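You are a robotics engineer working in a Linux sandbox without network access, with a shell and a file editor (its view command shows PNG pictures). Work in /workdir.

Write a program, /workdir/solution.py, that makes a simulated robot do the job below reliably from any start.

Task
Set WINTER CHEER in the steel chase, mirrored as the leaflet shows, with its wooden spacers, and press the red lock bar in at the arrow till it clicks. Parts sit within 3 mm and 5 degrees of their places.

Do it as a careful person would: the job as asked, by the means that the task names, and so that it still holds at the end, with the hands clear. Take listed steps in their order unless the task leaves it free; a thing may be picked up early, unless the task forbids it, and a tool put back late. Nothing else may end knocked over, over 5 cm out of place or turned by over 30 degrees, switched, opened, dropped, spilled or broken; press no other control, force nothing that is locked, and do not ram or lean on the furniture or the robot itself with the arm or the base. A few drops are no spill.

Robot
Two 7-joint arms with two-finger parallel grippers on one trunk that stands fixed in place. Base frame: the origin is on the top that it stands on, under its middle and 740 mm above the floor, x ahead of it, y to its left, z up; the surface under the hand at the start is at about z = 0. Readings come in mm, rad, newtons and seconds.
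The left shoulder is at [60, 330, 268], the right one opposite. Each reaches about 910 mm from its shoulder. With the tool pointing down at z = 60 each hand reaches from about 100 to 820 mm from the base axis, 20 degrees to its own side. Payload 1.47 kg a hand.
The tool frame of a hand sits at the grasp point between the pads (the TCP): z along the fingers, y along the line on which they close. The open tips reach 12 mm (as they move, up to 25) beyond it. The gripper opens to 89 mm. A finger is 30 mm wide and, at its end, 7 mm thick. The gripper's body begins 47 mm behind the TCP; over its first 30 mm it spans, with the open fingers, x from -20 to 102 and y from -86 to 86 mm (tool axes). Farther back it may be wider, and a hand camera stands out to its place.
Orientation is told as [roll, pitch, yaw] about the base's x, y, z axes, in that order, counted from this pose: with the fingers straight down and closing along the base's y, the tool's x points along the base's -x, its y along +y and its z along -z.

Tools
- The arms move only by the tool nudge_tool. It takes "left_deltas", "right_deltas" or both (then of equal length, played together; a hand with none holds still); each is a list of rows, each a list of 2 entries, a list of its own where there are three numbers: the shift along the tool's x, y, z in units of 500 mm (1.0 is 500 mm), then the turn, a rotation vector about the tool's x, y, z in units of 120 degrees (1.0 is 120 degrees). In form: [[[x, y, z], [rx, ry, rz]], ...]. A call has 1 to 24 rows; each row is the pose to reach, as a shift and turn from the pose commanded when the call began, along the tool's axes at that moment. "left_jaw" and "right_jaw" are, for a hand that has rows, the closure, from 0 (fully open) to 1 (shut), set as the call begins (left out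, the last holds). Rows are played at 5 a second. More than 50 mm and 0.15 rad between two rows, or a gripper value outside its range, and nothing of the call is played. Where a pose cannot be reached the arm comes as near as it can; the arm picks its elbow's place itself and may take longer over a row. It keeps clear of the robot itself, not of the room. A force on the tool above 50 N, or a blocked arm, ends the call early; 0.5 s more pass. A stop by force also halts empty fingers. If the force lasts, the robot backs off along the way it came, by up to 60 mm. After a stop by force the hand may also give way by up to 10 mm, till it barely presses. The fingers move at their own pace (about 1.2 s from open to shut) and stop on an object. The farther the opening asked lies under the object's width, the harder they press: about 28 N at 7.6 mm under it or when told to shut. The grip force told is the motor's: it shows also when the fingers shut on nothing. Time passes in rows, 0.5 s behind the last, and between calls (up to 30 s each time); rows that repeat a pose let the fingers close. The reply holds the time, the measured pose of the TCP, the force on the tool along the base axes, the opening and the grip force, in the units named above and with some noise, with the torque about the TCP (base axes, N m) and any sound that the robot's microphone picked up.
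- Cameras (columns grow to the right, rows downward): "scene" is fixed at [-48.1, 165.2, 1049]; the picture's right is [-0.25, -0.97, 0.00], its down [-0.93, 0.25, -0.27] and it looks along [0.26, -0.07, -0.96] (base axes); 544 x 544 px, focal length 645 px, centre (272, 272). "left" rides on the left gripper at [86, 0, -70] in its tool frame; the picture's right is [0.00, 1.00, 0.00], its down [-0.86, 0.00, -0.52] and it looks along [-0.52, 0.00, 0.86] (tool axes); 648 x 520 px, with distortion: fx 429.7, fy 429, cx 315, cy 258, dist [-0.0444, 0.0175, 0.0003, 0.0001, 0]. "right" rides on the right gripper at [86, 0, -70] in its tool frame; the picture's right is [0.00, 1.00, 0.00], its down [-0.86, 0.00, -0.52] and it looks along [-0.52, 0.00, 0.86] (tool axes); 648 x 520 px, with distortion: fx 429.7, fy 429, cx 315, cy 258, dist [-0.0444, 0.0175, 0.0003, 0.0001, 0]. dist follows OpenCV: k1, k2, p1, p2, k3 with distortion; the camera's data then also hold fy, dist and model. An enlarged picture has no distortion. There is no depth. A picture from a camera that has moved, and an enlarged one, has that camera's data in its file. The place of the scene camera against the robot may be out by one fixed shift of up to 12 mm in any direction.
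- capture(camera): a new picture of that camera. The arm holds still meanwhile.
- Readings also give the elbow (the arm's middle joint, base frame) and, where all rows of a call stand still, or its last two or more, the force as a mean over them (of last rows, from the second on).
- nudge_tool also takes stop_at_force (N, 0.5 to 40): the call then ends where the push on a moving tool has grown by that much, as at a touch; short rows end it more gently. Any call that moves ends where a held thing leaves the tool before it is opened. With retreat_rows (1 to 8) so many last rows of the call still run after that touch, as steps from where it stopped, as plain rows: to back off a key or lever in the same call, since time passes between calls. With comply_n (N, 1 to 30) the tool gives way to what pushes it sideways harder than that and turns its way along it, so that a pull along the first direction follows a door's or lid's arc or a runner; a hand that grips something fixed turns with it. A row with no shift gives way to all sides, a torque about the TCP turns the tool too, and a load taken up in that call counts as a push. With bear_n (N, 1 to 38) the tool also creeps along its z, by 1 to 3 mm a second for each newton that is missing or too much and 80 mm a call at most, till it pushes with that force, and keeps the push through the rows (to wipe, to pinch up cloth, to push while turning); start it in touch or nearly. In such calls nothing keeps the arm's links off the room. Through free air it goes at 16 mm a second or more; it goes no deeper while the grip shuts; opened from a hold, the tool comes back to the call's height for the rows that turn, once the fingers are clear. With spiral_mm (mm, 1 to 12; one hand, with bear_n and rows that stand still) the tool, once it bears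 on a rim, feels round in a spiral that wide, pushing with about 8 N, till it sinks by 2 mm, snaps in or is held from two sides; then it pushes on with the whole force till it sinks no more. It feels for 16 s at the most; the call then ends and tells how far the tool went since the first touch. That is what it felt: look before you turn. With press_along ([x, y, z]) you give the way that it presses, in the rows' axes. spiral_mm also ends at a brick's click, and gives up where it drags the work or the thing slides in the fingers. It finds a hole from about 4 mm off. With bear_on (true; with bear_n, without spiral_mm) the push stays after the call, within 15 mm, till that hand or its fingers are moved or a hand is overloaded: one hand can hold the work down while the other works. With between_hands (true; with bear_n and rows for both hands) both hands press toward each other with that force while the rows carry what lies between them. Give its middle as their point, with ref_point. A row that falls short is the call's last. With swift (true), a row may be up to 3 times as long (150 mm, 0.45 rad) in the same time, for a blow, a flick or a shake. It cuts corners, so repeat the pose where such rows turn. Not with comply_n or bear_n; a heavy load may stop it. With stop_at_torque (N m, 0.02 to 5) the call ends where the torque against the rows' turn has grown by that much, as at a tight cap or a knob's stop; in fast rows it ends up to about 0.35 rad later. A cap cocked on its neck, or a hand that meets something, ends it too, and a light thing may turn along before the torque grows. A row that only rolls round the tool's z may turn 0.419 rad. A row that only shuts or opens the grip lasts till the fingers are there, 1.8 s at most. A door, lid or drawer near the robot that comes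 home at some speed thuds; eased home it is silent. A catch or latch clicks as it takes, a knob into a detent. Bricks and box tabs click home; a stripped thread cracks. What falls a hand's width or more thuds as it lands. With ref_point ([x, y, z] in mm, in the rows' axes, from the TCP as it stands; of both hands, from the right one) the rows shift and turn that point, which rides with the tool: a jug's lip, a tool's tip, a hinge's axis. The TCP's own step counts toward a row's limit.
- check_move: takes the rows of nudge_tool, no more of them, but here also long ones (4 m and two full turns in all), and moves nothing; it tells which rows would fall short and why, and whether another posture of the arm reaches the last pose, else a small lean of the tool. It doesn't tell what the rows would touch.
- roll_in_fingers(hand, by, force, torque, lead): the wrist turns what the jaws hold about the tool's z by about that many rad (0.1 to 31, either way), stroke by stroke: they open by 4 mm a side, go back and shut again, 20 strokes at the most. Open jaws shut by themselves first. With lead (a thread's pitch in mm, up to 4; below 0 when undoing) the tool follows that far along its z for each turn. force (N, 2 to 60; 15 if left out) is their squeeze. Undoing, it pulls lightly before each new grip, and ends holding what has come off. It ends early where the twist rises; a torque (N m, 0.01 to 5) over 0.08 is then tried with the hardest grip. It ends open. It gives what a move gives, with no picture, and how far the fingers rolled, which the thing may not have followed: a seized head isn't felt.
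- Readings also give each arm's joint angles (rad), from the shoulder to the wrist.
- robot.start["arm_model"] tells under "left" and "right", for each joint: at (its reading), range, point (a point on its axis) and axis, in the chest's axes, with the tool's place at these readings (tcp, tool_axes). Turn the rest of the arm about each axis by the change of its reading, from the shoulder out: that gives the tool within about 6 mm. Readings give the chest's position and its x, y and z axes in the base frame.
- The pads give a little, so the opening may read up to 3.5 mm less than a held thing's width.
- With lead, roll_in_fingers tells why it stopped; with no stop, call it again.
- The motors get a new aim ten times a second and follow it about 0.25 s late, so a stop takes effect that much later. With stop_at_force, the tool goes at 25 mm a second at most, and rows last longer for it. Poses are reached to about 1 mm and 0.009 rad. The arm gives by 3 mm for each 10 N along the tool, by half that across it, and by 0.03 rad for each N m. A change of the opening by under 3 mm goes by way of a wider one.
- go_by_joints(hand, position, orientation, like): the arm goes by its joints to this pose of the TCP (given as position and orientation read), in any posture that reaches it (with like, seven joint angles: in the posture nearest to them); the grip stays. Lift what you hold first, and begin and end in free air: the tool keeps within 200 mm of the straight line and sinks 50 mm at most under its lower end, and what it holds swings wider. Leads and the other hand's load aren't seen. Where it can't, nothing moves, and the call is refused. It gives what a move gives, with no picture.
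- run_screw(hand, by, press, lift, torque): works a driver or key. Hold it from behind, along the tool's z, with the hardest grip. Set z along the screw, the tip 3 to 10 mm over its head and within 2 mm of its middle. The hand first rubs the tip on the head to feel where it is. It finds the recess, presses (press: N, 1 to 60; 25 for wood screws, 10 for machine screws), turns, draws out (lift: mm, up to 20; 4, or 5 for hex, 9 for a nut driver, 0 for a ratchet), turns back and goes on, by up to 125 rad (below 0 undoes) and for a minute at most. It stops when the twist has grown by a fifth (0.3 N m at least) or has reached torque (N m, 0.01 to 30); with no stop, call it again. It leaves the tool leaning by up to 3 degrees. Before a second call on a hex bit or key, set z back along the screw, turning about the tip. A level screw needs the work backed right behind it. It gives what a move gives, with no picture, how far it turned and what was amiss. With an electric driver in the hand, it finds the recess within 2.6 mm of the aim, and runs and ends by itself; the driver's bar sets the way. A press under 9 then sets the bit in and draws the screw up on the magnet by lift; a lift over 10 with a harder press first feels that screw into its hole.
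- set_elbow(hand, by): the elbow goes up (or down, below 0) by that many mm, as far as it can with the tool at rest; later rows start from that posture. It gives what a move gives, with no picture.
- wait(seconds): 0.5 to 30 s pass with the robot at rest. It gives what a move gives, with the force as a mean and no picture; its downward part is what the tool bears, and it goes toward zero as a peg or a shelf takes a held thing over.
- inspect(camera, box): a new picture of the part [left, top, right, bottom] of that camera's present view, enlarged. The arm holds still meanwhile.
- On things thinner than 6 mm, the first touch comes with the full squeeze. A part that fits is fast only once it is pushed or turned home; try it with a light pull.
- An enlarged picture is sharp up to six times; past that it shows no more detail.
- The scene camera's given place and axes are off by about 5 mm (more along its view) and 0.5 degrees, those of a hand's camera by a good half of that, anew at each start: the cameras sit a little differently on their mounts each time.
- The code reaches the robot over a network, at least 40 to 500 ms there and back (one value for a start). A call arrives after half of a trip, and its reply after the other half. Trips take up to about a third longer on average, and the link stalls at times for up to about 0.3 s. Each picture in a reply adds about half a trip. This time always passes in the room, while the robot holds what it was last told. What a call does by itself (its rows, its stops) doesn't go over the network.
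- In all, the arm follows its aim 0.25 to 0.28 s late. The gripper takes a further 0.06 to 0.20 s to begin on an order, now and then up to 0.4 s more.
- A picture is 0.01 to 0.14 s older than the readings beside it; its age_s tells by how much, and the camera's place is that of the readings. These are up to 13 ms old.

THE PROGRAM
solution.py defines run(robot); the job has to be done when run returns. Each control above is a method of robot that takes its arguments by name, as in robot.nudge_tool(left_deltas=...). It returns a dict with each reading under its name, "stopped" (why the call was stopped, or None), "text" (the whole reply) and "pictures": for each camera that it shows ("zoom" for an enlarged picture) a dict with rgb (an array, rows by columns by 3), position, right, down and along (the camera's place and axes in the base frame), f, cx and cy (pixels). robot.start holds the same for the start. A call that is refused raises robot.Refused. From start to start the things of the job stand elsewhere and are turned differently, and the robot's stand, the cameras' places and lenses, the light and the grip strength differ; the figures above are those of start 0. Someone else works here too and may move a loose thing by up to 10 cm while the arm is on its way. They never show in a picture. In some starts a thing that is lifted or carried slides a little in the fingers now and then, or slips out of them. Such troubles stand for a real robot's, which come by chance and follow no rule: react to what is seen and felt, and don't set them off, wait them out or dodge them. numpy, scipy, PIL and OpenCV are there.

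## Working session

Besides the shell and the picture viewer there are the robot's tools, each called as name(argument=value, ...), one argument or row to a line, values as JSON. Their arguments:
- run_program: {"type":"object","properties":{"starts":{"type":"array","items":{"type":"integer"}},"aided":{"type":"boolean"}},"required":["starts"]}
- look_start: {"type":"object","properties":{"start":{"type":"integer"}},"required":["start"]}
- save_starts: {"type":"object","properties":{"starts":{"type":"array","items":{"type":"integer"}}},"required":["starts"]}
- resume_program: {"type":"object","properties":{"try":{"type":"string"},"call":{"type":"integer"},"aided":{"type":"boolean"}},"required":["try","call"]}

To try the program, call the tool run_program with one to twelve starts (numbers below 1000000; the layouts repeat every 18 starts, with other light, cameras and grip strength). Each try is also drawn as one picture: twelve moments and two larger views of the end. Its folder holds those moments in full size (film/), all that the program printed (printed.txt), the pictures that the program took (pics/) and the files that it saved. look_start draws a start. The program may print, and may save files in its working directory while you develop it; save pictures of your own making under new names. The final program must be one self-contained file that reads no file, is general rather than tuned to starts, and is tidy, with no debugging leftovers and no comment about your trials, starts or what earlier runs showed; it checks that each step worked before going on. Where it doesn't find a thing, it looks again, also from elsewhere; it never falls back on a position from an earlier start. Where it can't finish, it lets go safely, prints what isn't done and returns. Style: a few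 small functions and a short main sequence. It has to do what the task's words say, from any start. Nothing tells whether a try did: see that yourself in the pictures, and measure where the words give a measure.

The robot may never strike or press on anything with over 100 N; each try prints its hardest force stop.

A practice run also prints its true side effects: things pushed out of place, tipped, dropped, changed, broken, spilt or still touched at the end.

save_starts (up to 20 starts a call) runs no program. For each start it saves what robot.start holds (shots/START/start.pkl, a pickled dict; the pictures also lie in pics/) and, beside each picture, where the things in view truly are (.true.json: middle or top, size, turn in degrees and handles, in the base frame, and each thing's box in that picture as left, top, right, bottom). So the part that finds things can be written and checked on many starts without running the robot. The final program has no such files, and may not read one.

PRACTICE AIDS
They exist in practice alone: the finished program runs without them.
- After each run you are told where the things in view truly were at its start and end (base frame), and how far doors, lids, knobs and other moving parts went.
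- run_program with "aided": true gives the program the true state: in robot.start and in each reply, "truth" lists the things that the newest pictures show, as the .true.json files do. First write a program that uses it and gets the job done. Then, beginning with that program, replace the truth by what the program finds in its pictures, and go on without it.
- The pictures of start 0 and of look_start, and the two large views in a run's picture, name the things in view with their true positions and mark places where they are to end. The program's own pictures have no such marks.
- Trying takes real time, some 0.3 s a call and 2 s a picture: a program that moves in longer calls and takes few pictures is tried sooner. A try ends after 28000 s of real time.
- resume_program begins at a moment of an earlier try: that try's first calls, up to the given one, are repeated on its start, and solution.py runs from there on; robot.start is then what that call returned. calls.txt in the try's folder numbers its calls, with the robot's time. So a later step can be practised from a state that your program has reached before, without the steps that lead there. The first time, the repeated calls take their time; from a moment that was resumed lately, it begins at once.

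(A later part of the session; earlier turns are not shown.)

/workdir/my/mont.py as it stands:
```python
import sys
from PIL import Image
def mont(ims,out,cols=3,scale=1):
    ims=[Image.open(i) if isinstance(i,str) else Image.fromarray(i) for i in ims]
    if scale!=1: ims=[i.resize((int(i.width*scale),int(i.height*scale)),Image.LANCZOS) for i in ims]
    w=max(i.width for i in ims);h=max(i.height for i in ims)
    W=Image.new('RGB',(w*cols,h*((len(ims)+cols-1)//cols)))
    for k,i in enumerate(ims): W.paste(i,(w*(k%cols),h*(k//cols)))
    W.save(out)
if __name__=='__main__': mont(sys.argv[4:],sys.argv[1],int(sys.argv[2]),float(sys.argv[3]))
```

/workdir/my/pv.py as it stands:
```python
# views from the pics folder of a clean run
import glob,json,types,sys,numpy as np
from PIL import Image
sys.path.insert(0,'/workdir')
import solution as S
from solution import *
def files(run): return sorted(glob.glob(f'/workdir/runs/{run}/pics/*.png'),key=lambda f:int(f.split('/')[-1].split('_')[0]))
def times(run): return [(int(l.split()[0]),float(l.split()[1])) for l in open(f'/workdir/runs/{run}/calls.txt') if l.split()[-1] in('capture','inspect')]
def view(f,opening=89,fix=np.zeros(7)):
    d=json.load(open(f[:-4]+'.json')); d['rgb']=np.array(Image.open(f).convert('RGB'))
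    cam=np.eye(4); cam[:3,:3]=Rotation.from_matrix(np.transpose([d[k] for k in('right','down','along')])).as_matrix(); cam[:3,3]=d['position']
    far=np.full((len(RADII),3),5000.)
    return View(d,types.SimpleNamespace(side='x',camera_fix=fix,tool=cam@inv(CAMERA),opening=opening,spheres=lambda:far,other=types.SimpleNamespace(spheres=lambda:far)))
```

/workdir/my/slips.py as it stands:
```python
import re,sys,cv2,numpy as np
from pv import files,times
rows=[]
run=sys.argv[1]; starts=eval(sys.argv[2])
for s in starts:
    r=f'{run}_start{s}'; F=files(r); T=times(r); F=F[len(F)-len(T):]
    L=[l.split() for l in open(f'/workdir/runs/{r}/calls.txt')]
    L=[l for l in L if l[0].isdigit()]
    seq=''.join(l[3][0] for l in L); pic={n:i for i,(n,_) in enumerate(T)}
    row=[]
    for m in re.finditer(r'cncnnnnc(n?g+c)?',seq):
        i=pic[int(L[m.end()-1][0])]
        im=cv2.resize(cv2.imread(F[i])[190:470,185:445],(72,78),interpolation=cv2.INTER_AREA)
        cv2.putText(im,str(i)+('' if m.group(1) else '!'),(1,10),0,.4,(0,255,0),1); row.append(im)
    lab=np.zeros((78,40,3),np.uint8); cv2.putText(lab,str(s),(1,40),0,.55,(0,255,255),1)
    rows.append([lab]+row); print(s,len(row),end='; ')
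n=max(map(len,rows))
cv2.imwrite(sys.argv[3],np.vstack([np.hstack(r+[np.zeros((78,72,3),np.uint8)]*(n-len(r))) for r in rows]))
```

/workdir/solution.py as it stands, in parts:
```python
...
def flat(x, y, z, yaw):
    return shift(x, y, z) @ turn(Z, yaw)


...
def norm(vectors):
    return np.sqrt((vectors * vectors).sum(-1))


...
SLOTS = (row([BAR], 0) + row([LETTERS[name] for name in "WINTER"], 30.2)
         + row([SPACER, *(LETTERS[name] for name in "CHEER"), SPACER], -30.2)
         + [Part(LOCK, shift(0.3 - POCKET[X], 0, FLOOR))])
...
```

View /workdir/my/b4.png

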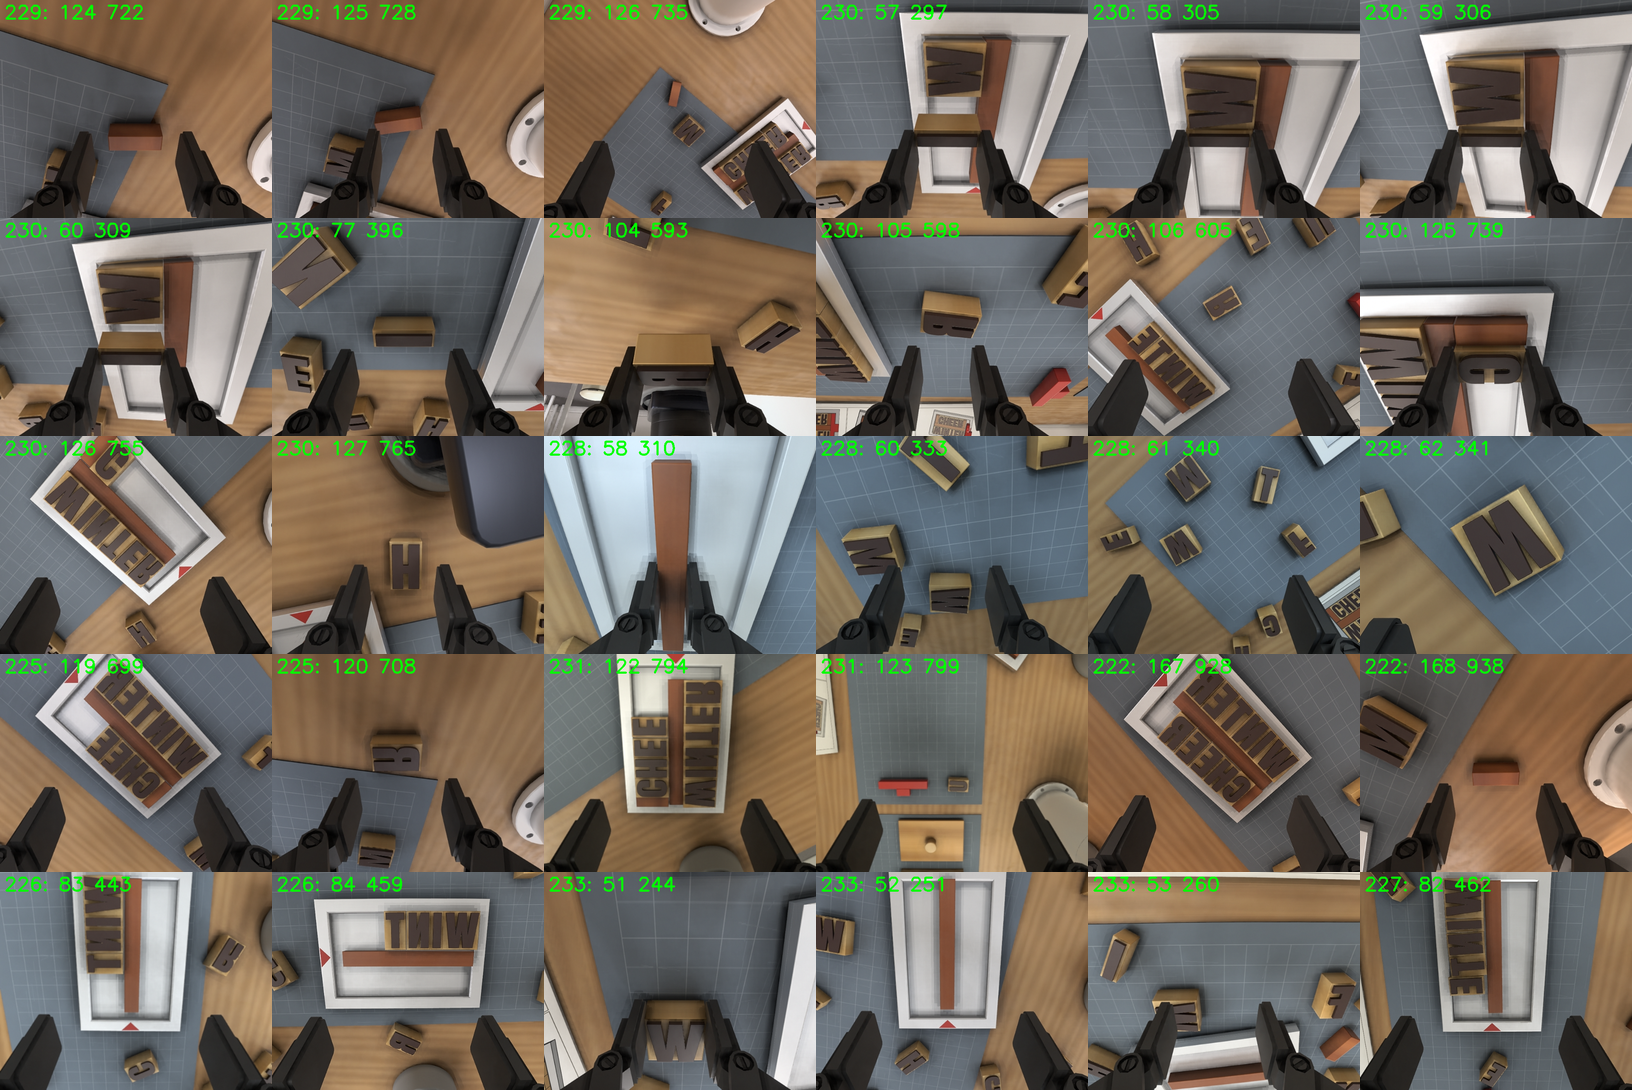

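run_program(
  starts=[234,235,236,237,238,239,240,241,242,243,244,245],
)

```text
start 234: the program ran to its end; ended at 1012 s after 647 calls; force stops 0; side effects: none; picture: runs/053_start234/film.png
truly, at the start (base frame, mm): steel chase middle [321.0, 0.0, 8.0], turned -89.0 degrees; letter w block middle [443.0, -65.0, 12.0], turned 94.0 degrees; letter t block middle [193.0, -28.0, 10.0], turned 134.0 degrees; letter r block middle [363.0, -199.0, 12.0], turned 58.0 degrees; spacing block middle [202.0, 149.0, 8.0], turned 85.0 degrees; letter c block middle [428.0, -214.0, 12.0], turned -97.0 degrees; letter h block middle [193.0, 210.0, 10.0], turned 82.0 degrees; letter e block middle [449.0, 380.0, 12.0], turned 70.0 degrees; letter e block middle [312.0, -317.0, 10.0], turned 76.0 degrees; letter r block middle [469.0, 237.0, 12.0], turned -2.0 degrees; spacing block middle [183.0, -142.0, 7.0], turned 77.0 degrees; spacing bar middle [329.0, 143.0, 8.0], turned -179.0 degrees; lock bar middle [378.0, 269.0, 10.0], turned -21.0 degrees; letter f block middle [428.0, -117.0, 12.0], turned -89.0 degrees; shadow box lid middle [332.0, 457.0, 17.0], turned 0.0 degrees; leaflet middle [626.0, 40.0, 131.0], turned -90.0 degrees
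truly, at the end (base frame, mm): steel chase middle [321.0, 0.0, 8.0], turned -89.0 degrees; letter w block middle [352.0, -65.0, 20.0], turned -89.0 degrees; letter i block middle [352.0, -37.0, 20.0], turned 91.0 degrees; letter n block middle [352.0, -17.0, 20.0], turned -89.0 degrees; letter t block middle [351.0, 8.0, 20.0], turned -89.0 degrees; letter e block middle [290.0, 16.0, 20.0], turned -89.0 degrees; letter r block middle [351.0, 56.0, 20.0], turned -89.0 degrees; spacing block middle [292.0, -78.0, 17.0], turned -89.0 degrees; letter c block middle [292.0, -58.0, 20.0], turned -89.0 degrees; letter h block middle [291.0, -32.0, 20.0], turned -89.0 degrees; letter e block middle [291.0, -7.0, 20.0], turned -89.0 degrees; letter e block middle [351.0, 32.0, 20.0], turned -89.0 degrees; letter r block middle [291.0, 41.0, 20.0], turned -89.0 degrees; spacing block middle [289.0, 62.0, 17.0], turned -89.0 degrees; spacing bar middle [322.0, -8.0, 16.0], turned 91.0 degrees; lock bar middle [319.0, 86.0, 18.0], turned -89.0 degrees

start 235: the program ran to its end; ended at 1495 s after 766 calls; force stops 0; side effects: none; picture: runs/053_start235/film.png
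truly, at the start (base frame, mm): steel chase middle [274.0, -6.0, 8.0], turned -91.0 degrees; letter w block middle [387.0, -276.0, 12.0], turned -81.0 degrees; letter i block middle [174.0, 151.0, 12.0], turned 142.0 degrees; letter n block middle [159.0, -29.0, 11.0], turned 85.0 degrees; letter t block middle [149.0, -113.0, 11.0], turned -130.0 degrees; letter e block middle [502.0, 243.0, 10.0], turned 37.0 degrees; letter r block middle [278.0, -197.0, 12.0], turned 170.0 degrees; spacing block middle [145.0, 41.0, 7.0], turned -135.0 degrees; letter c block middle [77.0, -91.0, 10.0], turned -83.0 degrees; letter h block middle [437.0, 64.0, 12.0], turned -47.0 degrees; letter e block middle [399.0, 288.0, 12.0], turned 67.0 degrees; letter e block middle [157.0, -286.0, 11.0], turned 61.0 degrees; letter r block middle [91.0, -18.0, 10.0], turned 64.0 degrees; spacing block middle [176.0, -421.0, 7.0], turned 107.0 degrees; spacing bar middle [403.0, -55.0, 8.0], turned -70.0 degrees; lock bar middle [338.0, 187.0, 10.0], turned 129.0 degrees
truly, at the end (base frame, mm): steel chase middle [274.0, -6.0, 8.0], turned -91.0 degrees; letter w block middle [304.0, -72.0, 20.0], turned -91.0 degrees; letter i block middle [304.0, -44.0, 20.0], turned -91.0 degrees; letter n block middle [305.0, -24.0, 20.0], turned -91.0 degrees; letter t block middle [305.0, 1.0, 20.0], turned -91.0 degrees; letter e block middle [244.0, -12.0, 20.0], turned -91.0 degrees; letter r block middle [306.0, 49.0, 20.0], turned -92.0 degrees; spacing block middle [242.0, -83.0, 17.0], turned 89.0 degrees; letter c block middle [243.0, -63.0, 20.0], turned -91.0 degrees; letter h block middle [244.0, -37.0, 20.0], turned -91.0 degrees; letter e block middle [306.0, 25.0, 20.0],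 turned -92.0 degrees; letter e block middle [245.0, 11.0, 20.0], turned -91.0 degrees; letter r block middle [245.0, 36.0, 20.0], turned -91.0 degrees; spacing block middle [245.0, 57.0, 17.0], turned -91.0 degrees; spacing bar middle [275.0, -14.0, 16.0], turned 89.0 degrees; lock bar middle [276.0, 80.0, 18.0], turned -92.0 degrees

start 236: the program ran to its end; ended at 950 s after 658 calls; force stops 0; side effects: none; picture: runs/053_start236/film.png
truly, at the start (base frame, mm): steel chase middle [315.0, 32.0, 8.0], turned -91.0 degrees; letter w block middle [355.0, -153.0, 12.0], turned -80.0 degrees; letter i block middle [521.0, 377.0, 10.0], turned -133.0 degrees; letter n block middle [114.0, -51.0, 10.0], turned 19.0 degrees; letter t block middle [184.0, 119.0, 10.0], turned -174.0 degrees; letter e block middle [193.0, 227.0, 10.0], turned 166.0 degrees; letter r block middle [277.0, -337.0, 10.0], turned -180.0 degrees; spacing block middle [415.0, 225.0, 9.0], turned -36.0 degrees; letter c block middle [200.0, -167.0, 11.0], turned 92.0 degrees; letter h block middle [465.0, -59.0, 12.0], turned -87.0 degrees; letter e block middle [465.0, 294.0, 12.0], turned -131.0 degrees; letter e block middle [467.0, 97.0, 12.0], turned 131.0 degrees; letter r block middle [350.0, 178.0, 12.0], turned 33.0 degrees; spacing block middle [251.0, -284.0, 9.0], turned -80.0 degrees; spacing bar middle [414.0, 45.0, 8.0], turned -91.0 degrees; lock bar middle [374.0, 326.0, 10.0], turned 131.0 degrees
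truly, at the end (base frame, mm): steel chase middle [315.0, 32.0, 8.0], turned -91.0 degrees; letter w block middle [344.0, -34.0, 20.0], turned -91.0 degrees; letter i block middle [345.0, -7.0, 20.0], turned 89.0 degrees; letter n block middle [345.0, 13.0, 20.0], turned -91.0 degrees; letter t block middle [346.0, 38.0, 20.0], turned -91.0 degrees; letter e block middle [346.0, 62.0, 20.0], turned -91.0 degrees; letter r block middle [286.0, 73.0, 20.0], turned -91.0 degrees; spacing block middle [284.0, -46.0, 17.0], turned 89.0 degrees; letter c block middle [284.0, -26.0, 20.0], turned -91.0 degrees; letter h block middle [285.0, 1.0, 20.0], turned -91.0 degrees; letter e block middle [284.0, 25.0, 20.0], turned -91.0 degrees; letter e block middle [286.0, 48.0, 20.0], turned -91.0 degrees; letter r block middle [347.0, 87.0, 20.0], turned -91.0 degrees; spacing block middle [286.0, 94.0, 17.0], turned 89.0 degrees; spacing bar middle [315.0, 23.0, 16.0], turned 89.0 degrees; lock bar middle [317.0, 117.0, 18.0], turned -91.0 degrees

start 237: the program ran to its end; ended at 1034 s after 642 calls; force stops 0; side effects: none; picture: runs/053_start237/film.png
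truly, at the start (base frame, mm): steel chase middle [262.0, 40.0, 8.0], turned -90.0 degrees; letter w block middle [525.0, -276.0, 10.0], turned 71.0 degrees; letter i block middle [201.0, -108.0, 12.0], turned 107.0 degrees; letter n block middle [324.0, -310.0, 11.0], turned -16.0 degrees; letter t block middle [109.0, -36.0, 10.0], turned -172.0 degrees; letter e block middle [340.0, 206.0, 12.0], turned -171.0 degrees; letter r block middle [182.0, -235.0, 12.0], turned -85.0 degrees; spacing block middle [198.0, 197.0, 9.0], turned 60.0 degrees; letter c block middle [278.0, -240.0, 12.0], turned 4.0 degrees; letter h block middle [417.0, 123.0, 12.0], turned 29.0 degrees; letter e block middle [481.0, 309.0, 10.0], turned -109.0 degrees; letter e block middle [385.0, -258.0, 12.0], turned 155.0 degrees; letter r block middle [66.0, 119.0, 10.0], turned -76.0 degrees; spacing block middle [414.0, 51.0, 9.0], turned 144.0 degrees; spacing bar middle [365.0, 43.0, 8.0], turned -88.0 degrees; lock bar middle [348.0, 353.0, 10.0], turned 97.0 degrees
truly, at the end (base frame, mm): steel chase middle [262.0, 40.0, 8.0], turned -90.0 degrees; letter w block middle [293.0, -25.0, 20.0], turned -90.0 degrees; letter i block middle [293.0, 2.0, 20.0], turned -90.0 degrees; letter n block middle [293.0, 22.0, 20.0], turned -90.0 degrees; letter t block middle [293.0, 47.0, 20.0], turned -90.0 degrees; letter e block middle [293.0, 71.0, 20.0], turned -90.0 degrees; letter r block middle [293.0, 95.0, 20.0], turned -90.0 degrees; spacing block middle [232.0, 102.0, 17.0], turned -90.0 degrees; letter c block middle [232.0, -17.0, 20.0], turned -90.0 degrees; letter h block middle [232.0, 9.0, 20.0], turned -89.0 degrees; letter e block middle [232.0, 57.0, 20.0], turned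 -90.0 degrees; letter e block middle [232.0, 34.0, 20.0], turned -90.0 degrees; letter r block middle [232.0, 81.0, 20.0], turned -90.0 degrees; spacing block middle [232.0, -38.0, 17.0], turned -90.0 degrees; spacing bar middle [263.0, 32.0, 16.0], turned 90.0 degrees; lock bar middle [262.0, 125.0, 18.0], turned -90.0 degrees

start 238: the program ran to its end; ended at 1108 s after 657 calls; force stops 0; side effects: none; picture: runs/053_start238/film.png
truly, at the start (base frame, mm): steel chase middle [312.0, -10.0, 8.0], turned -90.0 degrees; letter w block middle [175.0, -66.0, 10.0], turned 74.0 degrees; letter i block middle [442.0, -106.0, 12.0], turned 16.0 degrees; letter n block middle [82.0, -61.0, 10.0], turned -152.0 degrees; letter t block middle [125.0, -153.0, 10.0], turned 80.0 degrees; letter e block middle [152.0, 8.0, 10.0], turned 149.0 degrees; letter r block middle [318.0, -307.0, 12.0], turned 111.0 degrees; spacing block middle [478.0, 183.0, 9.0], turned -21.0 degrees; letter c block middle [341.0, -407.0, 10.0], turned 83.0 degrees; letter h block middle [213.0, 129.0, 11.0], turned 85.0 degrees; letter e block middle [132.0, 62.0, 10.0], turned 90.0 degrees; letter e block middle [359.0, -158.0, 12.0], turned 79.0 degrees; letter r block middle [491.0, -13.0, 12.0], turned 4.0 degrees; spacing block middle [560.0, -346.0, 7.0], turned -85.0 degrees; spacing bar middle [427.0, 104.0, 8.0], turned -92.0 degrees; lock bar middle [378.0, 248.0, 10.0], turned -54.0 degrees
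truly, at the end (base frame, mm): steel chase middle [312.0, -10.0, 8.0], turned -90.0 degrees; letter w block middle [343.0, -75.0, 20.0], turned -90.0 degrees; letter i block middle [343.0, -48.0, 20.0], turned 90.0 degrees; letter n block middle [343.0, -28.0, 20.0], turned -90.0 degrees; letter t block middle [343.0, -2.0, 20.0], turned -90.0 degrees; letter e block middle [282.0, -17.0, 20.0], turned -90.0 degrees; letter r block middle [343.0, 46.0, 20.0], turned -90.0 degrees; spacing block middle [282.0, 51.0, 17.0], turned 90.0 degrees; letter c block middle [282.0, -68.0, 20.0], turned -90.0 degrees; letter h block middle [282.0, -42.0, 20.0], turned -90.0 degrees; letter e block middle [282.0, 6.0, 20.0], turned -90.0 degrees; letter e block middle [343.0, 21.0, 20.0], turned -90.0 degrees; letter r block middle [282.0, 31.0, 20.0], turned -90.0 degrees; spacing block middle [282.0, -88.0, 17.0], turned 90.0 degrees; spacing bar middle [313.0, -18.0, 16.0], turned 90.0 degrees; lock bar middle [312.0, 75.0, 18.0], turned -90.0 degrees

start 239: the program ran to its end; ended at 984 s after 667 calls; force stops 0; side effects: none; picture: runs/053_start239/film.png
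truly, at the start (base frame, mm): steel chase middle [259.0, -42.0, 8.0], turned -96.0 degrees; letter w block middle [441.0, -377.0, 12.0], turned 2.0 degrees; letter i block middle [386.0, 202.0, 12.0], turned 77.0 degrees; letter n block middle [432.0, -155.0, 12.0], turned 101.0 degrees; letter t block middle [136.0, -258.0, 10.0], turned 57.0 degrees; letter e block middle [66.0, -73.0, 10.0], turned -82.0 degrees; letter r block middle [277.0, -251.0, 12.0], turned -176.0 degrees; spacing block middle [495.0, 200.0, 7.0], turned 65.0 degrees; letter c block middle [128.0, -66.0, 10.0], turned -174.0 degrees; letter h block middle [433.0, 40.0, 12.0], turned 136.0 degrees; letter e block middle [301.0, 166.0, 12.0], turned 82.0 degrees; letter e block middle [299.0, -191.0, 12.0], turned 71.0 degrees; letter r block middle [136.0, 83.0, 10.0], turned -134.0 degrees; spacing block middle [366.0, -402.0, 8.0], turned -58.0 degrees; spacing bar middle [369.0, -29.0, 8.0], turned -93.0 degrees; lock bar middle [354.0, 252.0, 10.0], turned 89.0 degrees
truly, at the end (base frame, mm): steel chase middle [259.0, -42.0, 8.0], turned -96.0 degrees; letter w block middle [284.0, -110.0, 20.0], turned -96.0 degrees; letter i block middle [286.0, -83.0, 20.0], turned -96.0 degrees; letter n block middle [288.0, -63.0, 20.0], turned -96.0 degrees; letter t block middle [291.0, -37.0, 20.0], turned -96.0 degrees; letter e block middle [231.0, -22.0, 20.0], turned -96.0 degrees; letter r block middle [295.0, 10.0, 20.0], turned -96.0 degrees; spacing block middle [235.0, 23.0, 17.0], turned -96.0 degrees; letter c block middle [224.0, -96.0, 20.0], turned -96.0 degrees; letter h block middle [227.0, -70.0, 20.0], turned -96.0 degrees; letter e block middle [293.0, -14.0, 20.0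], turned -96.0 degrees; letter e block middle [229.0, -45.0, 20.0], turned -96.0 degrees; letter r block middle [233.0, 2.0, 20.0], turned -96.0 degrees; spacing block middle [222.0, -117.0, 17.0], turned 84.0 degrees; spacing bar middle [259.0, -50.0, 16.0], turned 84.0 degrees; lock bar middle [268.0, 43.0, 18.0], turned -96.0 degrees

start 240: the program ran to its end; ended at 1199 s after 820 calls; force stops 0; side effects: none; picture: runs/053_start240/film.png
truly, at the start (base frame, mm): steel chase middle [313.0, 11.0, 8.0], turned -83.0 degrees; letter w block middle [355.0, -148.0, 12.0], turned 163.0 degrees; letter i block middle [110.0, -17.0, 10.0], turned -11.0 degrees; letter n block middle [287.0, -356.0, 11.0], turned -3.0 degrees; letter t block middle [222.0, -169.0, 12.0], turned 134.0 degrees; letter e block middle [495.0, 362.0, 12.0], turned 67.0 degrees; letter r block middle [386.0, -234.0, 12.0], turned 138.0 degrees; spacing block middle [419.0, 107.0, 9.0], turned 177.0 degrees; letter c block middle [131.0, -164.0, 10.0], turned -103.0 degrees; letter h block middle [446.0, -33.0, 12.0], turned -6.0 degrees; letter e block middle [358.0, 181.0, 12.0], turned -32.0 degrees; letter e block middle [481.0, -116.0, 12.0], turned -124.0 degrees; letter r block middle [285.0, 213.0, 12.0], turned -2.0 degrees; spacing block middle [176.0, -238.0, 7.0], turned -57.0 degrees; spacing bar middle [485.0, 119.0, 8.0], turned 101.0 degrees; lock bar middle [465.0, 254.0, 10.0], turned -82.0 degrees
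truly, at the end (base frame, mm): steel chase middle [313.0, 11.0, 8.0], turned -83.0 degrees; letter w block middle [351.0, -50.0, 20.0], turned -83.0 degrees; letter i block middle [348.0, -23.0, 20.0], turned -83.0 degrees; letter n block middle [345.0, -3.0, 20.0], turned -83.0 degrees; letter t block middle [342.0, 22.0, 20.0], turned -83.0 degrees; letter e block middle [284.0, 0.0, 20.0], turned -83.0 degrees; letter r block middle [278.0, 47.0, 20.0], turned -83.0 degrees; spacing block middle [293.0, -71.0, 17.0], turned 97.0 degrees; letter c block middle [290.0, -51.0, 20.0], turned -83.0 degrees; letter h block middle [287.0, -25.0, 20.0], turned -83.0 degrees; letter e block middle [339.0, 45.0, 20.0], turned -83.0 degrees; letter e block middle [281.0, 23.0, 20.0], turned -83.0 degrees; letter r block middle [336.0, 69.0, 20.0], turned -83.0 degrees; spacing block middle [275.0, 67.0, 17.0], turned 97.0 degrees; spacing bar middle [314.0, 3.0, 16.0], turned -83.0 degrees; lock bar middle [302.0, 96.0, 18.0], turned -83.0 degrees

start 241: the program ran to its end; ended at 903 s after 633 calls; force stops 0; side effects: none; picture: runs/053_start241/film.png
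truly, at the start (base frame, mm): steel chase middle [270.0, -60.0, 8.0], turned -89.0 degrees; letter w block middle [306.0, -301.0, 12.0], turned 132.0 degrees; letter i block middle [412.0, 153.0, 12.0], turned 51.0 degrees; letter n block middle [61.0, -169.0, 10.0], turned 63.0 degrees; letter t block middle [424.0, -169.0, 12.0], turned -90.0 degrees; letter e block middle [171.0, 266.0, 12.0], turned 112.0 degrees; spacing block middle [442.0, 2.0, 9.0], turned -70.0 degrees; letter c block middle [435.0, -50.0, 12.0], turned -175.0 degrees; letter h block middle [191.0, 83.0, 12.0], turned 0.0 degrees; letter e block middle [362.0, 83.0, 12.0], turned -8.0 degrees; letter e block middle [467.0, -356.0, 11.0], turned 127.0 degrees; letter r block middle [152.0, -173.0, 11.0], turned -110.0 degrees; spacing block middle [284.0, -236.0, 9.0], turned -66.0 degrees; spacing bar middle [386.0, -50.0, 8.0], turned -95.0 degrees; lock bar middle [341.0, 200.0, 10.0], turned -19.0 degrees; leaflet middle [576.0, -60.0, 131.0], turned -90.0 degrees
truly, at the end (base frame, mm): steel chase middle [270.0, -60.0, 8.0], turned -89.0 degrees; letter w block middle [302.0, -125.0, 20.0], turned -89.0 degrees; letter i block middle [301.0, -97.0, 20.0], turned -89.0 degrees; letter n block middle [301.0, -77.0, 20.0], turned -89.0 degrees; letter t block middle [301.0, -52.0, 20.0], turned -89.0 degrees; letter e block middle [240.0, -45.0, 20.0], turned -89.0 degrees; letter r block middle [300.0, -4.0, 20.0], turned -89.0 degrees; spacing block middle [240.0, 1.0, 17.0], turned 91.0 degrees; letter c block middle [241.0, -118.0, 20.0], turned -89.0 degrees; letter h block middle [241.0, -92.0, 20.0], turned -89.0 degrees; letter e block middle [240.0, -67.0, 20.0], turned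 -89.0 degrees; letter e block middle [301.0, -28.0, 20.0], turned -89.0 degrees; letter r block middle [239.0, -20.0, 20.0], turned -89.0 degrees; spacing block middle [242.0, -139.0, 17.0], turned 91.0 degrees; spacing bar middle [271.0, -68.0, 16.0], turned 91.0 degrees; lock bar middle [269.0, 26.0, 18.0], turned -89.0 degrees

start 242: the program ran to its end; ended at 1069 s after 672 calls; force stops 0; side effects: none; picture: runs/053_start242/film.png
truly, at the start (base frame, mm): steel chase middle [275.0, -9.0, 8.0], turned -89.0 degrees; letter w block middle [321.0, -326.0, 12.0], turned -42.0 degrees; letter i block middle [272.0, 211.0, 12.0], turned -174.0 degrees; letter n block middle [129.0, -9.0, 10.0], turned 52.0 degrees; letter t block middle [183.0, -162.0, 10.0], turned 124.0 degrees; letter e block middle [119.0, 64.0, 10.0], turned 177.0 degrees; letter r block middle [495.0, -357.0, 11.0], turned 165.0 degrees; spacing block middle [52.0, 106.0, 7.0], turned 142.0 degrees; letter c block middle [401.0, -260.0, 12.0], turned 111.0 degrees; letter h block middle [444.0, -114.0, 12.0], turned -177.0 degrees; letter e block middle [357.0, 286.0, 12.0], turned -122.0 degrees; letter e block middle [541.0, -298.0, 10.0], turned 84.0 degrees; letter r block middle [534.0, 282.0, 10.0], turned -58.0 degrees; spacing block middle [301.0, -155.0, 9.0], turned -26.0 degrees; spacing bar middle [458.0, 5.0, 8.0], turned 61.0 degrees; lock bar middle [327.0, 182.0, 10.0], turned -10.0 degrees
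truly, at the end (base frame, mm): steel chase middle [275.0, -9.0, 8.0], turned -89.0 degrees; letter w block middle [307.0, -74.0, 20.0], turned -89.0 degrees; letter i block middle [307.0, -46.0, 20.0], turned -89.0 degrees; letter n block middle [306.0, -26.0, 20.0], turned -89.0 degrees; letter t block middle [306.0, -1.0, 20.0], turned -89.0 degrees; letter e block middle [245.0, 7.0, 20.0], turned -89.0 degrees; letter r block middle [305.0, 47.0, 20.0], turned -89.0 degrees; spacing block middle [244.0, 52.0, 17.0], turned -89.0 degrees; letter c block middle [246.0, -67.0, 20.0], turned -89.0 degrees; letter h block middle [246.0, -40.0, 20.0], turned -89.0 degrees; letter e block middle [246.0, -16.0, 20.0], turned -89.0 degrees; letter e block middle [305.0, 23.0, 20.0], turned -89.0 degrees; letter r block middle [244.0, 32.0, 20.0], turned -89.0 degrees; spacing block middle [246.0, -87.0, 17.0], turned 91.0 degrees; spacing bar middle [276.0, -17.0, 16.0], turned -89.0 degrees; lock bar middle [273.0, 77.0, 18.0], turned -89.0 degrees

start 243: the program ran to its end; ended at 1138 s after 617 calls; force stops 0; side effects: none; picture: runs/053_start243/film.png
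truly, at the start (base frame, mm): steel chase middle [321.0, -23.0, 8.0], turned -91.0 degrees; letter w block middle [429.0, -249.0, 12.0], turned 80.0 degrees; letter i block middle [488.0, 30.0, 12.0], turned 56.0 degrees; letter n block middle [194.0, -341.0, 10.0], turned -174.0 degrees; letter t block middle [169.0, -139.0, 10.0], turned 76.0 degrees; letter e block middle [323.0, 157.0, 12.0], turned -88.0 degrees; letter r block middle [264.0, -370.0, 10.0], turned 99.0 degrees; spacing block middle [179.0, 165.0, 7.0], turned 105.0 degrees; letter c block middle [527.0, -288.0, 10.0], turned 45.0 degrees; letter h block middle [434.0, 129.0, 12.0], turned -68.0 degrees; letter e block middle [533.0, 256.0, 10.0], turned -37.0 degrees; letter e block middle [310.0, -288.0, 12.0], turned -97.0 degrees; letter r block middle [405.0, 218.0, 12.0], turned -99.0 degrees; spacing block middle [251.0, -172.0, 9.0], turned 94.0 degrees; spacing bar middle [426.0, 4.0, 8.0], turned -94.0 degrees; lock bar middle [392.0, 304.0, 10.0], turned -100.0 degrees
truly, at the end (base frame, mm): steel chase middle [321.0, -23.0, 8.0], turned -91.0 degrees; letter w block middle [351.0, -89.0, 20.0], turned -91.0 degrees; letter i block middle [351.0, -62.0, 20.0], turned -91.0 degrees; letter n block middle [352.0, -42.0, 20.0], turned -91.0 degrees; letter t block middle [352.0, -16.0, 20.0], turned -91.0 degrees; letter e block middle [352.0, 7.0, 20.0], turned -91.0 degrees; letter r block middle [293.0, 19.0, 20.0], turned -91.0 degrees; spacing block middle [293.0, 39.0, 17.0], turned -91.0 degrees; letter c block middle [290.0, -81.0, 20.0], turned -91.0 degrees; letter h block middle [291.0, -54.0, 20.0], turned -91.0 degrees; letter e block middle [292.0, -6.0, 20.0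], turned -91.0 degrees; letter e block middle [291.0, -29.0, 20.0], turned -91.0 degrees; letter r block middle [353.0, 32.0, 20.0], turned -91.0 degrees; spacing block middle [289.0, -101.0, 17.0], turned -91.0 degrees; spacing bar middle [322.0, -31.0, 16.0], turned 89.0 degrees; lock bar middle [323.0, 62.0, 18.0], turned -91.0 degrees

start 244: the program ran to its end; ended at 1392 s after 879 calls; force stops 0; side effects: none; picture: runs/053_start244/film.png
truly, at the start (base frame, mm): steel chase middle [216.0, 30.0, 8.0], turned -91.0 degrees; letter w block middle [51.0, -118.0, 10.0], turned 180.0 degrees; letter i block middle [241.0, 267.0, 12.0], turned 128.0 degrees; letter n block middle [257.0, -136.0, 12.0], turned 122.0 degrees; letter t block middle [382.0, 41.0, 12.0], turned 95.0 degrees; letter e block middle [80.0, 238.0, 10.0], turned -51.0 degrees; letter r block middle [223.0, -318.0, 10.0], turned 49.0 degrees; spacing block middle [353.0, 216.0, 9.0], turned 168.0 degrees; letter c block middle [202.0, 190.0, 12.0], turned 116.0 degrees; letter h block middle [440.0, 287.0, 10.0], turned -60.0 degrees; letter e block middle [14.0, 199.0, 10.0], turned 151.0 degrees; letter e block middle [106.0, -218.0, 11.0], turned -170.0 degrees; letter r block middle [100.0, 30.0, 11.0], turned -29.0 degrees; spacing block middle [333.0, -194.0, 9.0], turned -94.0 degrees; spacing bar middle [324.0, 94.0, 8.0], turned -93.0 degrees; lock bar middle [246.0, 368.0, 10.0], turned -95.0 degrees
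truly, at the end (base frame, mm): steel chase middle [216.0, 30.0, 8.0], turned -91.0 degrees; letter w block middle [245.0, -36.0, 20.0], turned -91.0 degrees; letter i block middle [246.0, -9.0, 20.0], turned -91.0 degrees; letter n block middle [246.0, 11.0, 20.0], turned -91.0 degrees; letter t block middle [247.0, 36.0, 20.0], turned -91.0 degrees; letter e block middle [185.0, 46.0, 20.0], turned -91.0 degrees; letter r block middle [247.0, 85.0, 20.0], turned -91.0 degrees; spacing block middle [186.0, 91.0, 17.0], turned -92.0 degrees; letter c block middle [185.0, -28.0, 20.0], turned -91.0 degrees; letter h block middle [185.0, -2.0, 20.0], turned -91.0 degrees; letter e block middle [185.0, 23.0, 20.0], turned -91.0 degrees; letter e block middle [247.0, 60.0, 20.0], turned -91.0 degrees; letter r block middle [186.0, 70.0, 20.0], turned -91.0 degrees; spacing block middle [184.0, -48.0, 17.0], turned 89.0 degrees; spacing bar middle [216.0, 21.0, 16.0], turned 89.0 degrees; lock bar middle [217.0, 115.0, 18.0], turned -91.0 degrees

start 245: the program ran to its end; ended at 956 s after 627 calls; force stops 0; side effects: none; picture: runs/053_start245/film.png
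truly, at the start (base frame, mm): steel chase middle [351.0, 4.0, 8.0], turned -89.0 degrees; letter w block middle [97.0, -93.0, 10.0], turned 5.0 degrees; letter i block middle [281.0, 161.0, 12.0], turned 77.0 degrees; letter n block middle [375.0, -444.0, 10.0], turned -92.0 degrees; letter t block middle [197.0, -294.0, 10.0], turned -27.0 degrees; letter e block middle [421.0, 307.0, 12.0], turned 24.0 degrees; letter r block middle [427.0, -218.0, 12.0], turned -164.0 degrees; spacing block middle [136.0, 88.0, 7.0], turned -27.0 degrees; letter c block middle [284.0, -315.0, 12.0], turned -147.0 degrees; letter h block middle [467.0, -87.0, 12.0], turned 38.0 degrees; letter e block middle [347.0, 169.0, 12.0], turned 150.0 degrees; letter e block middle [364.0, -343.0, 11.0], turned -126.0 degrees; letter r block middle [127.0, -6.0, 10.0], turned -75.0 degrees; spacing block middle [152.0, -207.0, 7.0], turned 113.0 degrees; spacing bar middle [443.0, 197.0, 8.0], turned -56.0 degrees; lock bar middle [336.0, 262.0, 10.0], turned 15.0 degrees
truly, at the end (base frame, mm): steel chase middle [351.0, 3.0, 8.0], turned -89.0 degrees; letter w block middle [383.0, -61.0, 20.0], turned -89.0 degrees; letter i block middle [383.0, -34.0, 20.0], turned 91.0 degrees; letter n block middle [382.0, -14.0, 20.0], turned -89.0 degrees; letter t block middle [382.0, 11.0, 20.0], turned -89.0 degrees; letter e block middle [381.0, 35.0, 20.0], turned -89.0 degrees; letter r block middle [381.0, 59.0, 20.0], turned -89.0 degrees; spacing block middle [322.0, -75.0, 17.0], turned 91.0 degrees; letter c block middle [322.0, -55.0, 20.0], turned -89.0 degrees; letter h block middle [322.0, -29.0, 20.0], turned -89.0 degrees; letter e block middle [321.0, 19.0, 20.0], turned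 -88.0 degrees; letter e block middle [321.0, -4.0, 20.0], turned -88.0 degrees; letter r block middle [320.0, 44.0, 20.0], turned -88.0 degrees; spacing block middle [320.0, 64.0, 17.0], turned -89.0 degrees; spacing bar middle [352.0, -5.0, 16.0], turned 91.0 degrees; lock bar middle [350.0, 89.0, 18.0], turned -89.0 degrees
```

```bash
cd /workdir; cat runs/053_start*/printed.txt | wc -c; md5sum solution.py runs/053_start245/solution.py runs/052_start222/solution.py; cd my; cat > t56.py <<'EOF'
import sys; sys.path.insert(0,'/workdir')
from solution import *
# chase x y yaw; then W I N T E R sp C H E E R sp bar lock
D={234:"321 0 -89 352 -65 352 -37 352 -17 351 8 290 16 351 56 292 -78 292 -58 291 -32 291 -7 351 32 291 41 289 62 322 -8 319 86",
235:"274 -6 -91 304 -72 304 -44 305 -24 305 1 244 -12 306 49 242 -83 243 -63 244 -37 306 25 245 11 245 36 245 57 275 -14 276 80",
236:"315 32 -91 344 -34 345 -7 345 13 346 38 346 62 286 73 284 -46 284 -26 285 1 284 25 286 48 347 87 286 94 315 23 317 117",
237:"262 40 -90 293 -25 293 2 293 22 293 47 293 71 293 95 232 102 232 -17 232 9 232 57 232 34 232 81 232 -38 263 32 262 125",
238:"312 -10 -90 343 -75 343 -48 343 -28 343 -2 282 -17 343 46 282 51 282 -68 282 -42 282 6 343 21 282 31 282 -88 313 -18 312 75",
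239:"259 -42 -96 284 -110 286 -83 288 -63 291 -37 231 -22 295 10 235 23 224 -96 227 -70 293 -14 229 -45 233 2 222 -117 259 -50 268 43",
240:"313 11 -83 351 -50 348 -23 345 -3 342 22 284 0 278 47 293 -71 290 -51 287 -25 339 45 281 23 336 69 275 67 314 3 302 96",
241:"270 -60 -89 302 -125 301 -97 301 -77 301 -52 240 -45 300 -4 240 1 241 -118 241 -92 240 -67 301 -28 239 -20 242 -139 271 -68 269 26",
242:"275 -9 -89 307 -74 307 -46 306 -26 306 -1 245 7 305 47 244 52 246 -67 246 -40 246 -16 305 23 244 32 246 -87 276 -17 273 77",
243:"321 -23 -91 351 -89 351 -62 352 -42 352 -16 352 7 293 19 293 39 290 -81 291 -54 292 -6 291 -29 353 32 289 -101 322 -31 323 62",
244:"216 30 -91 245 -36 246 -9 246 11 247 36 185 46 247 85 186 91 185 -28 185 -2 185 23 247 60 186 70 184 -48 216 21 217 115",
245:"351 3 -89 383 -61 383 -34 382 -14 382 11 381 35 381 59 322 -75 322 -55 322 -29 321 19 321 -4 320 44 320 64 352 -5 350 89"}
names=[*"WINTER","spacer",*"CHEER","spacer","spacing bar","lock bar"]
for s,t in D.items():
    v=np.array(t.split(),float); c=flat(*v[:2],0,np.radians(v[2]))
    e=[min(norm((c@sl.pose)[:2,3]-p) for sl in SLOTS if sl.shape.name==n) for n,p in zip(names,v[3:].reshape(-1,2))]
    print(s,round(max(e),1),names[int(np.argmax(e))],end='; ')
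print()
EOF
python3 t56.py; python3 slips.py 053 "range(234,246)" b5.png
```

```text
0
8ffdda03ff38cee72b5b108fe8eef2ba  solution.py
8ffdda03ff38cee72b5b108fe8eef2ba  runs/053_start245/solution.py
8ffdda03ff38cee72b5b108fe8eef2ba  runs/052_start222/solution.py
234 1.4 spacer; 235 1.4 E; 236 1.2 T; 237 1.0 spacing bar; 238 1.0 spacing bar; 239 1.8 W; 240 1.4 spacer; 241 1.5 E; 242 1.2 I; 243 1.7 R; 244 1.4 R; 245 1.2 I; 
234 17; 235 20; 236 17; 237 16; 238 17; 239 18; 240 18; 241 16; 242 17; 243 16; 244 23; 245 16; 
```

View /workdir/my/b5.png

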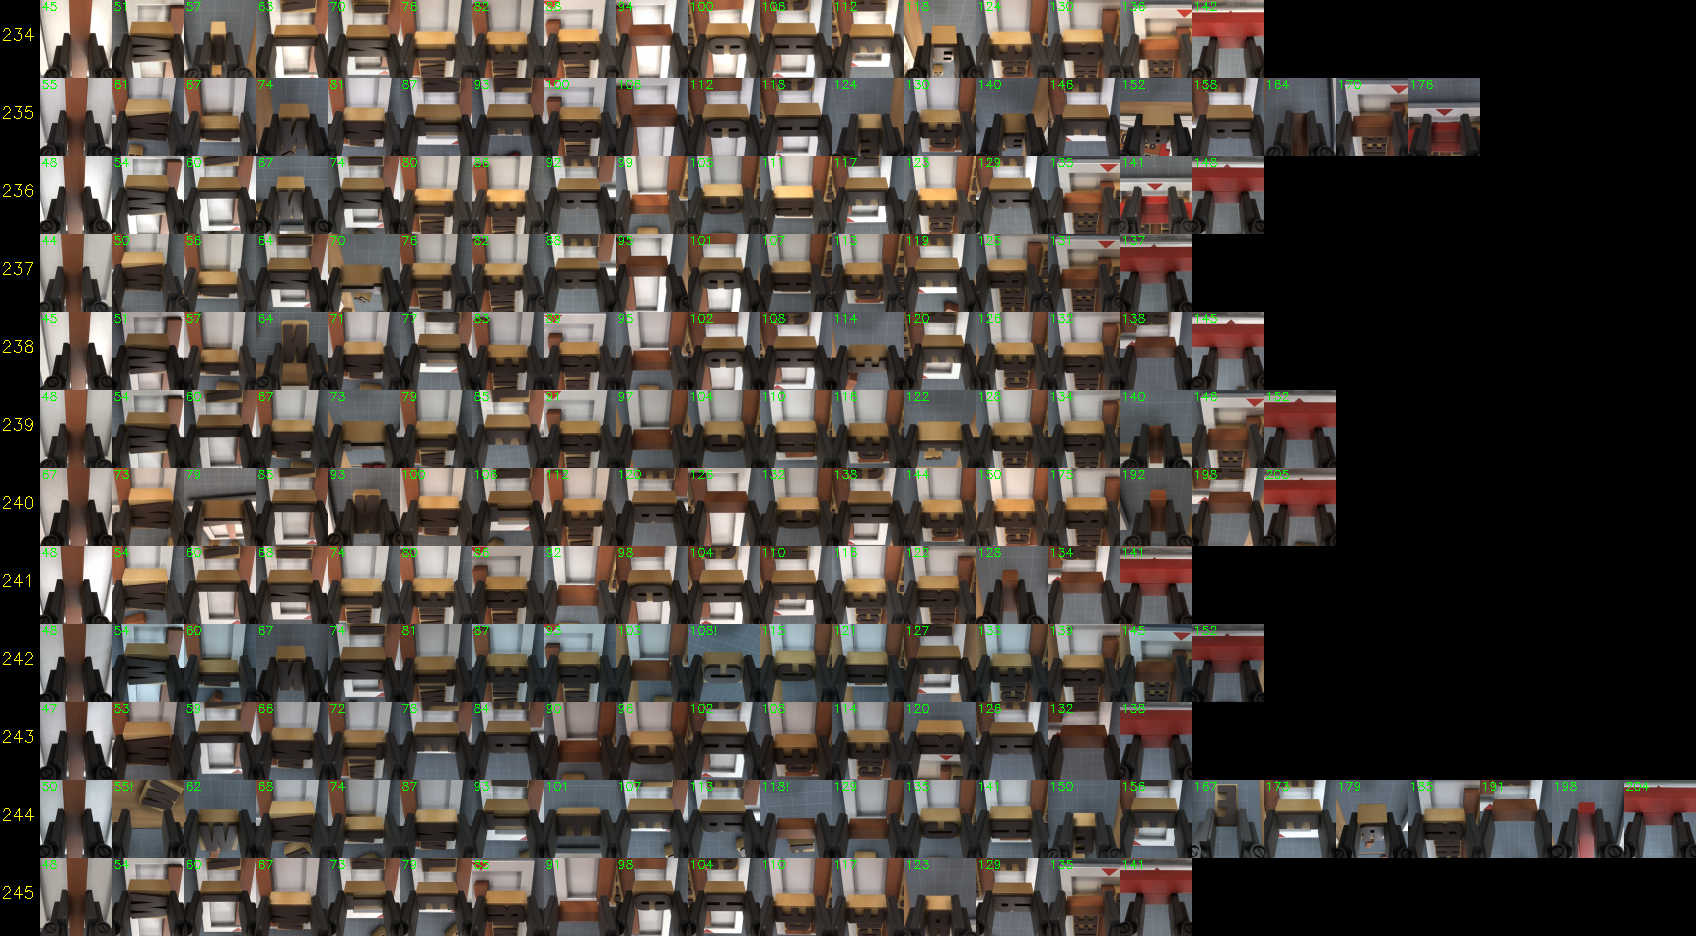

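```bash
cd /workdir/my; python3 - <<'EOF'
from pv import *
from mont import mont
ims=[]
for s,idx in ((236,[141,142,143,144]),(242,[108,109,110]),(244,[54,55,119,120,121]))+tuple((s,[-1]) for s in range(234,246)):
    r=f'053_start{s}'; F=files(r); T=times(r); F=F[len(F)-len(T):]
    for i in idx:
        im=np.array(Image.open(F[i]).convert('RGB')); cv2.putText(im,f'{s}: {i} {T[i][1]:.0f}',(10,44),0,1.5,(0,255,0),3); ims.append(im)
mont(ims,'b6.png',6,0.42)
EOF
```

```text
(no output)
```

View /workdir/my/b6.png

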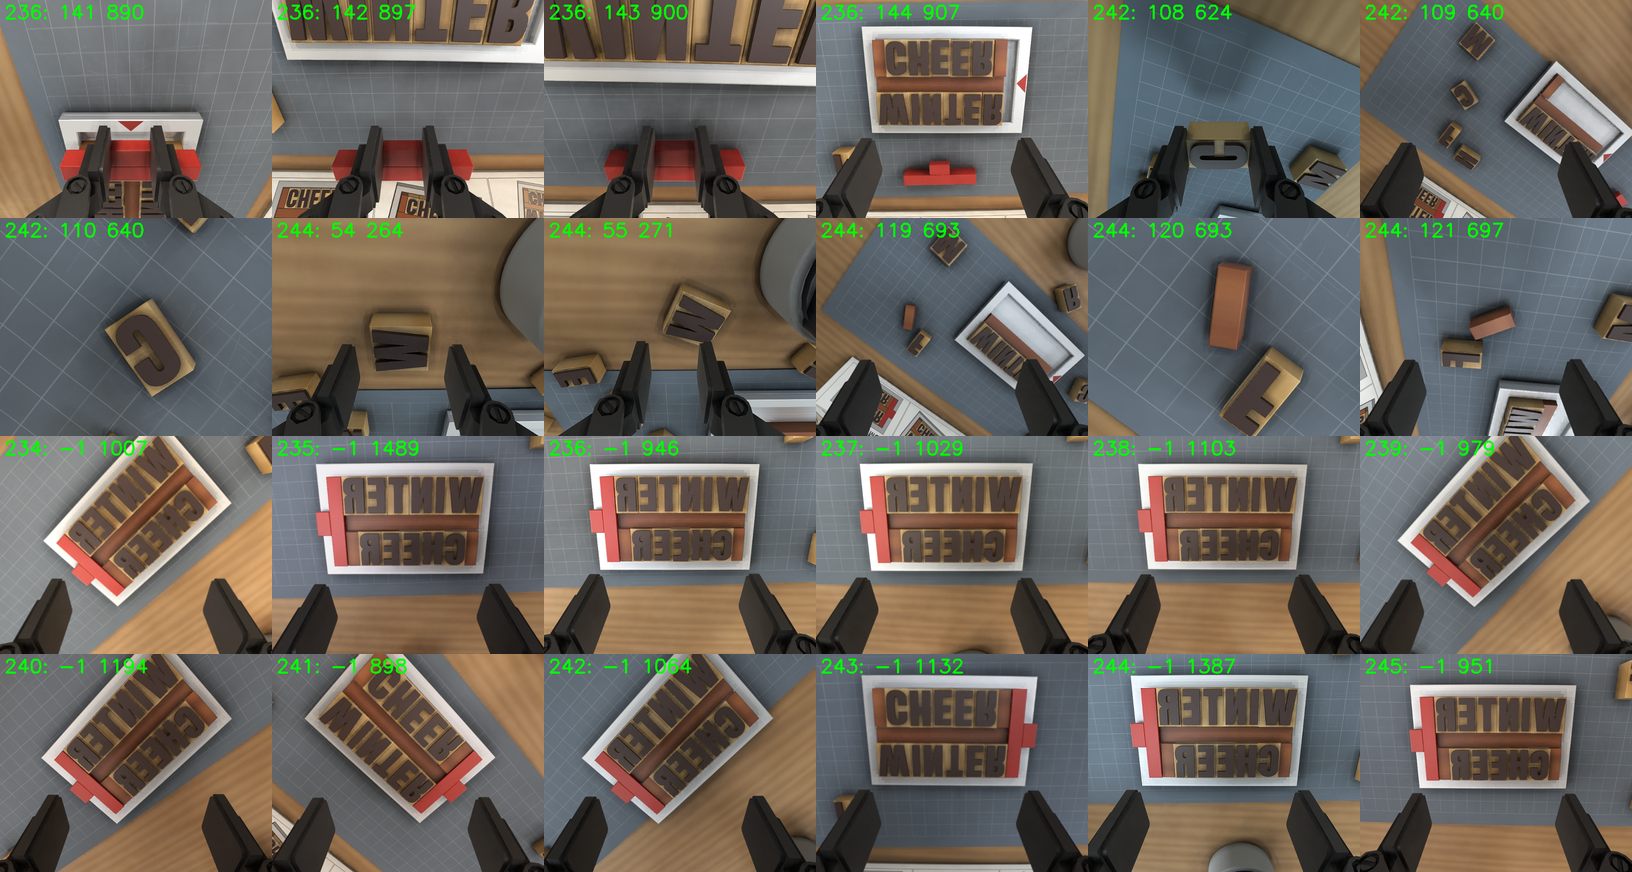

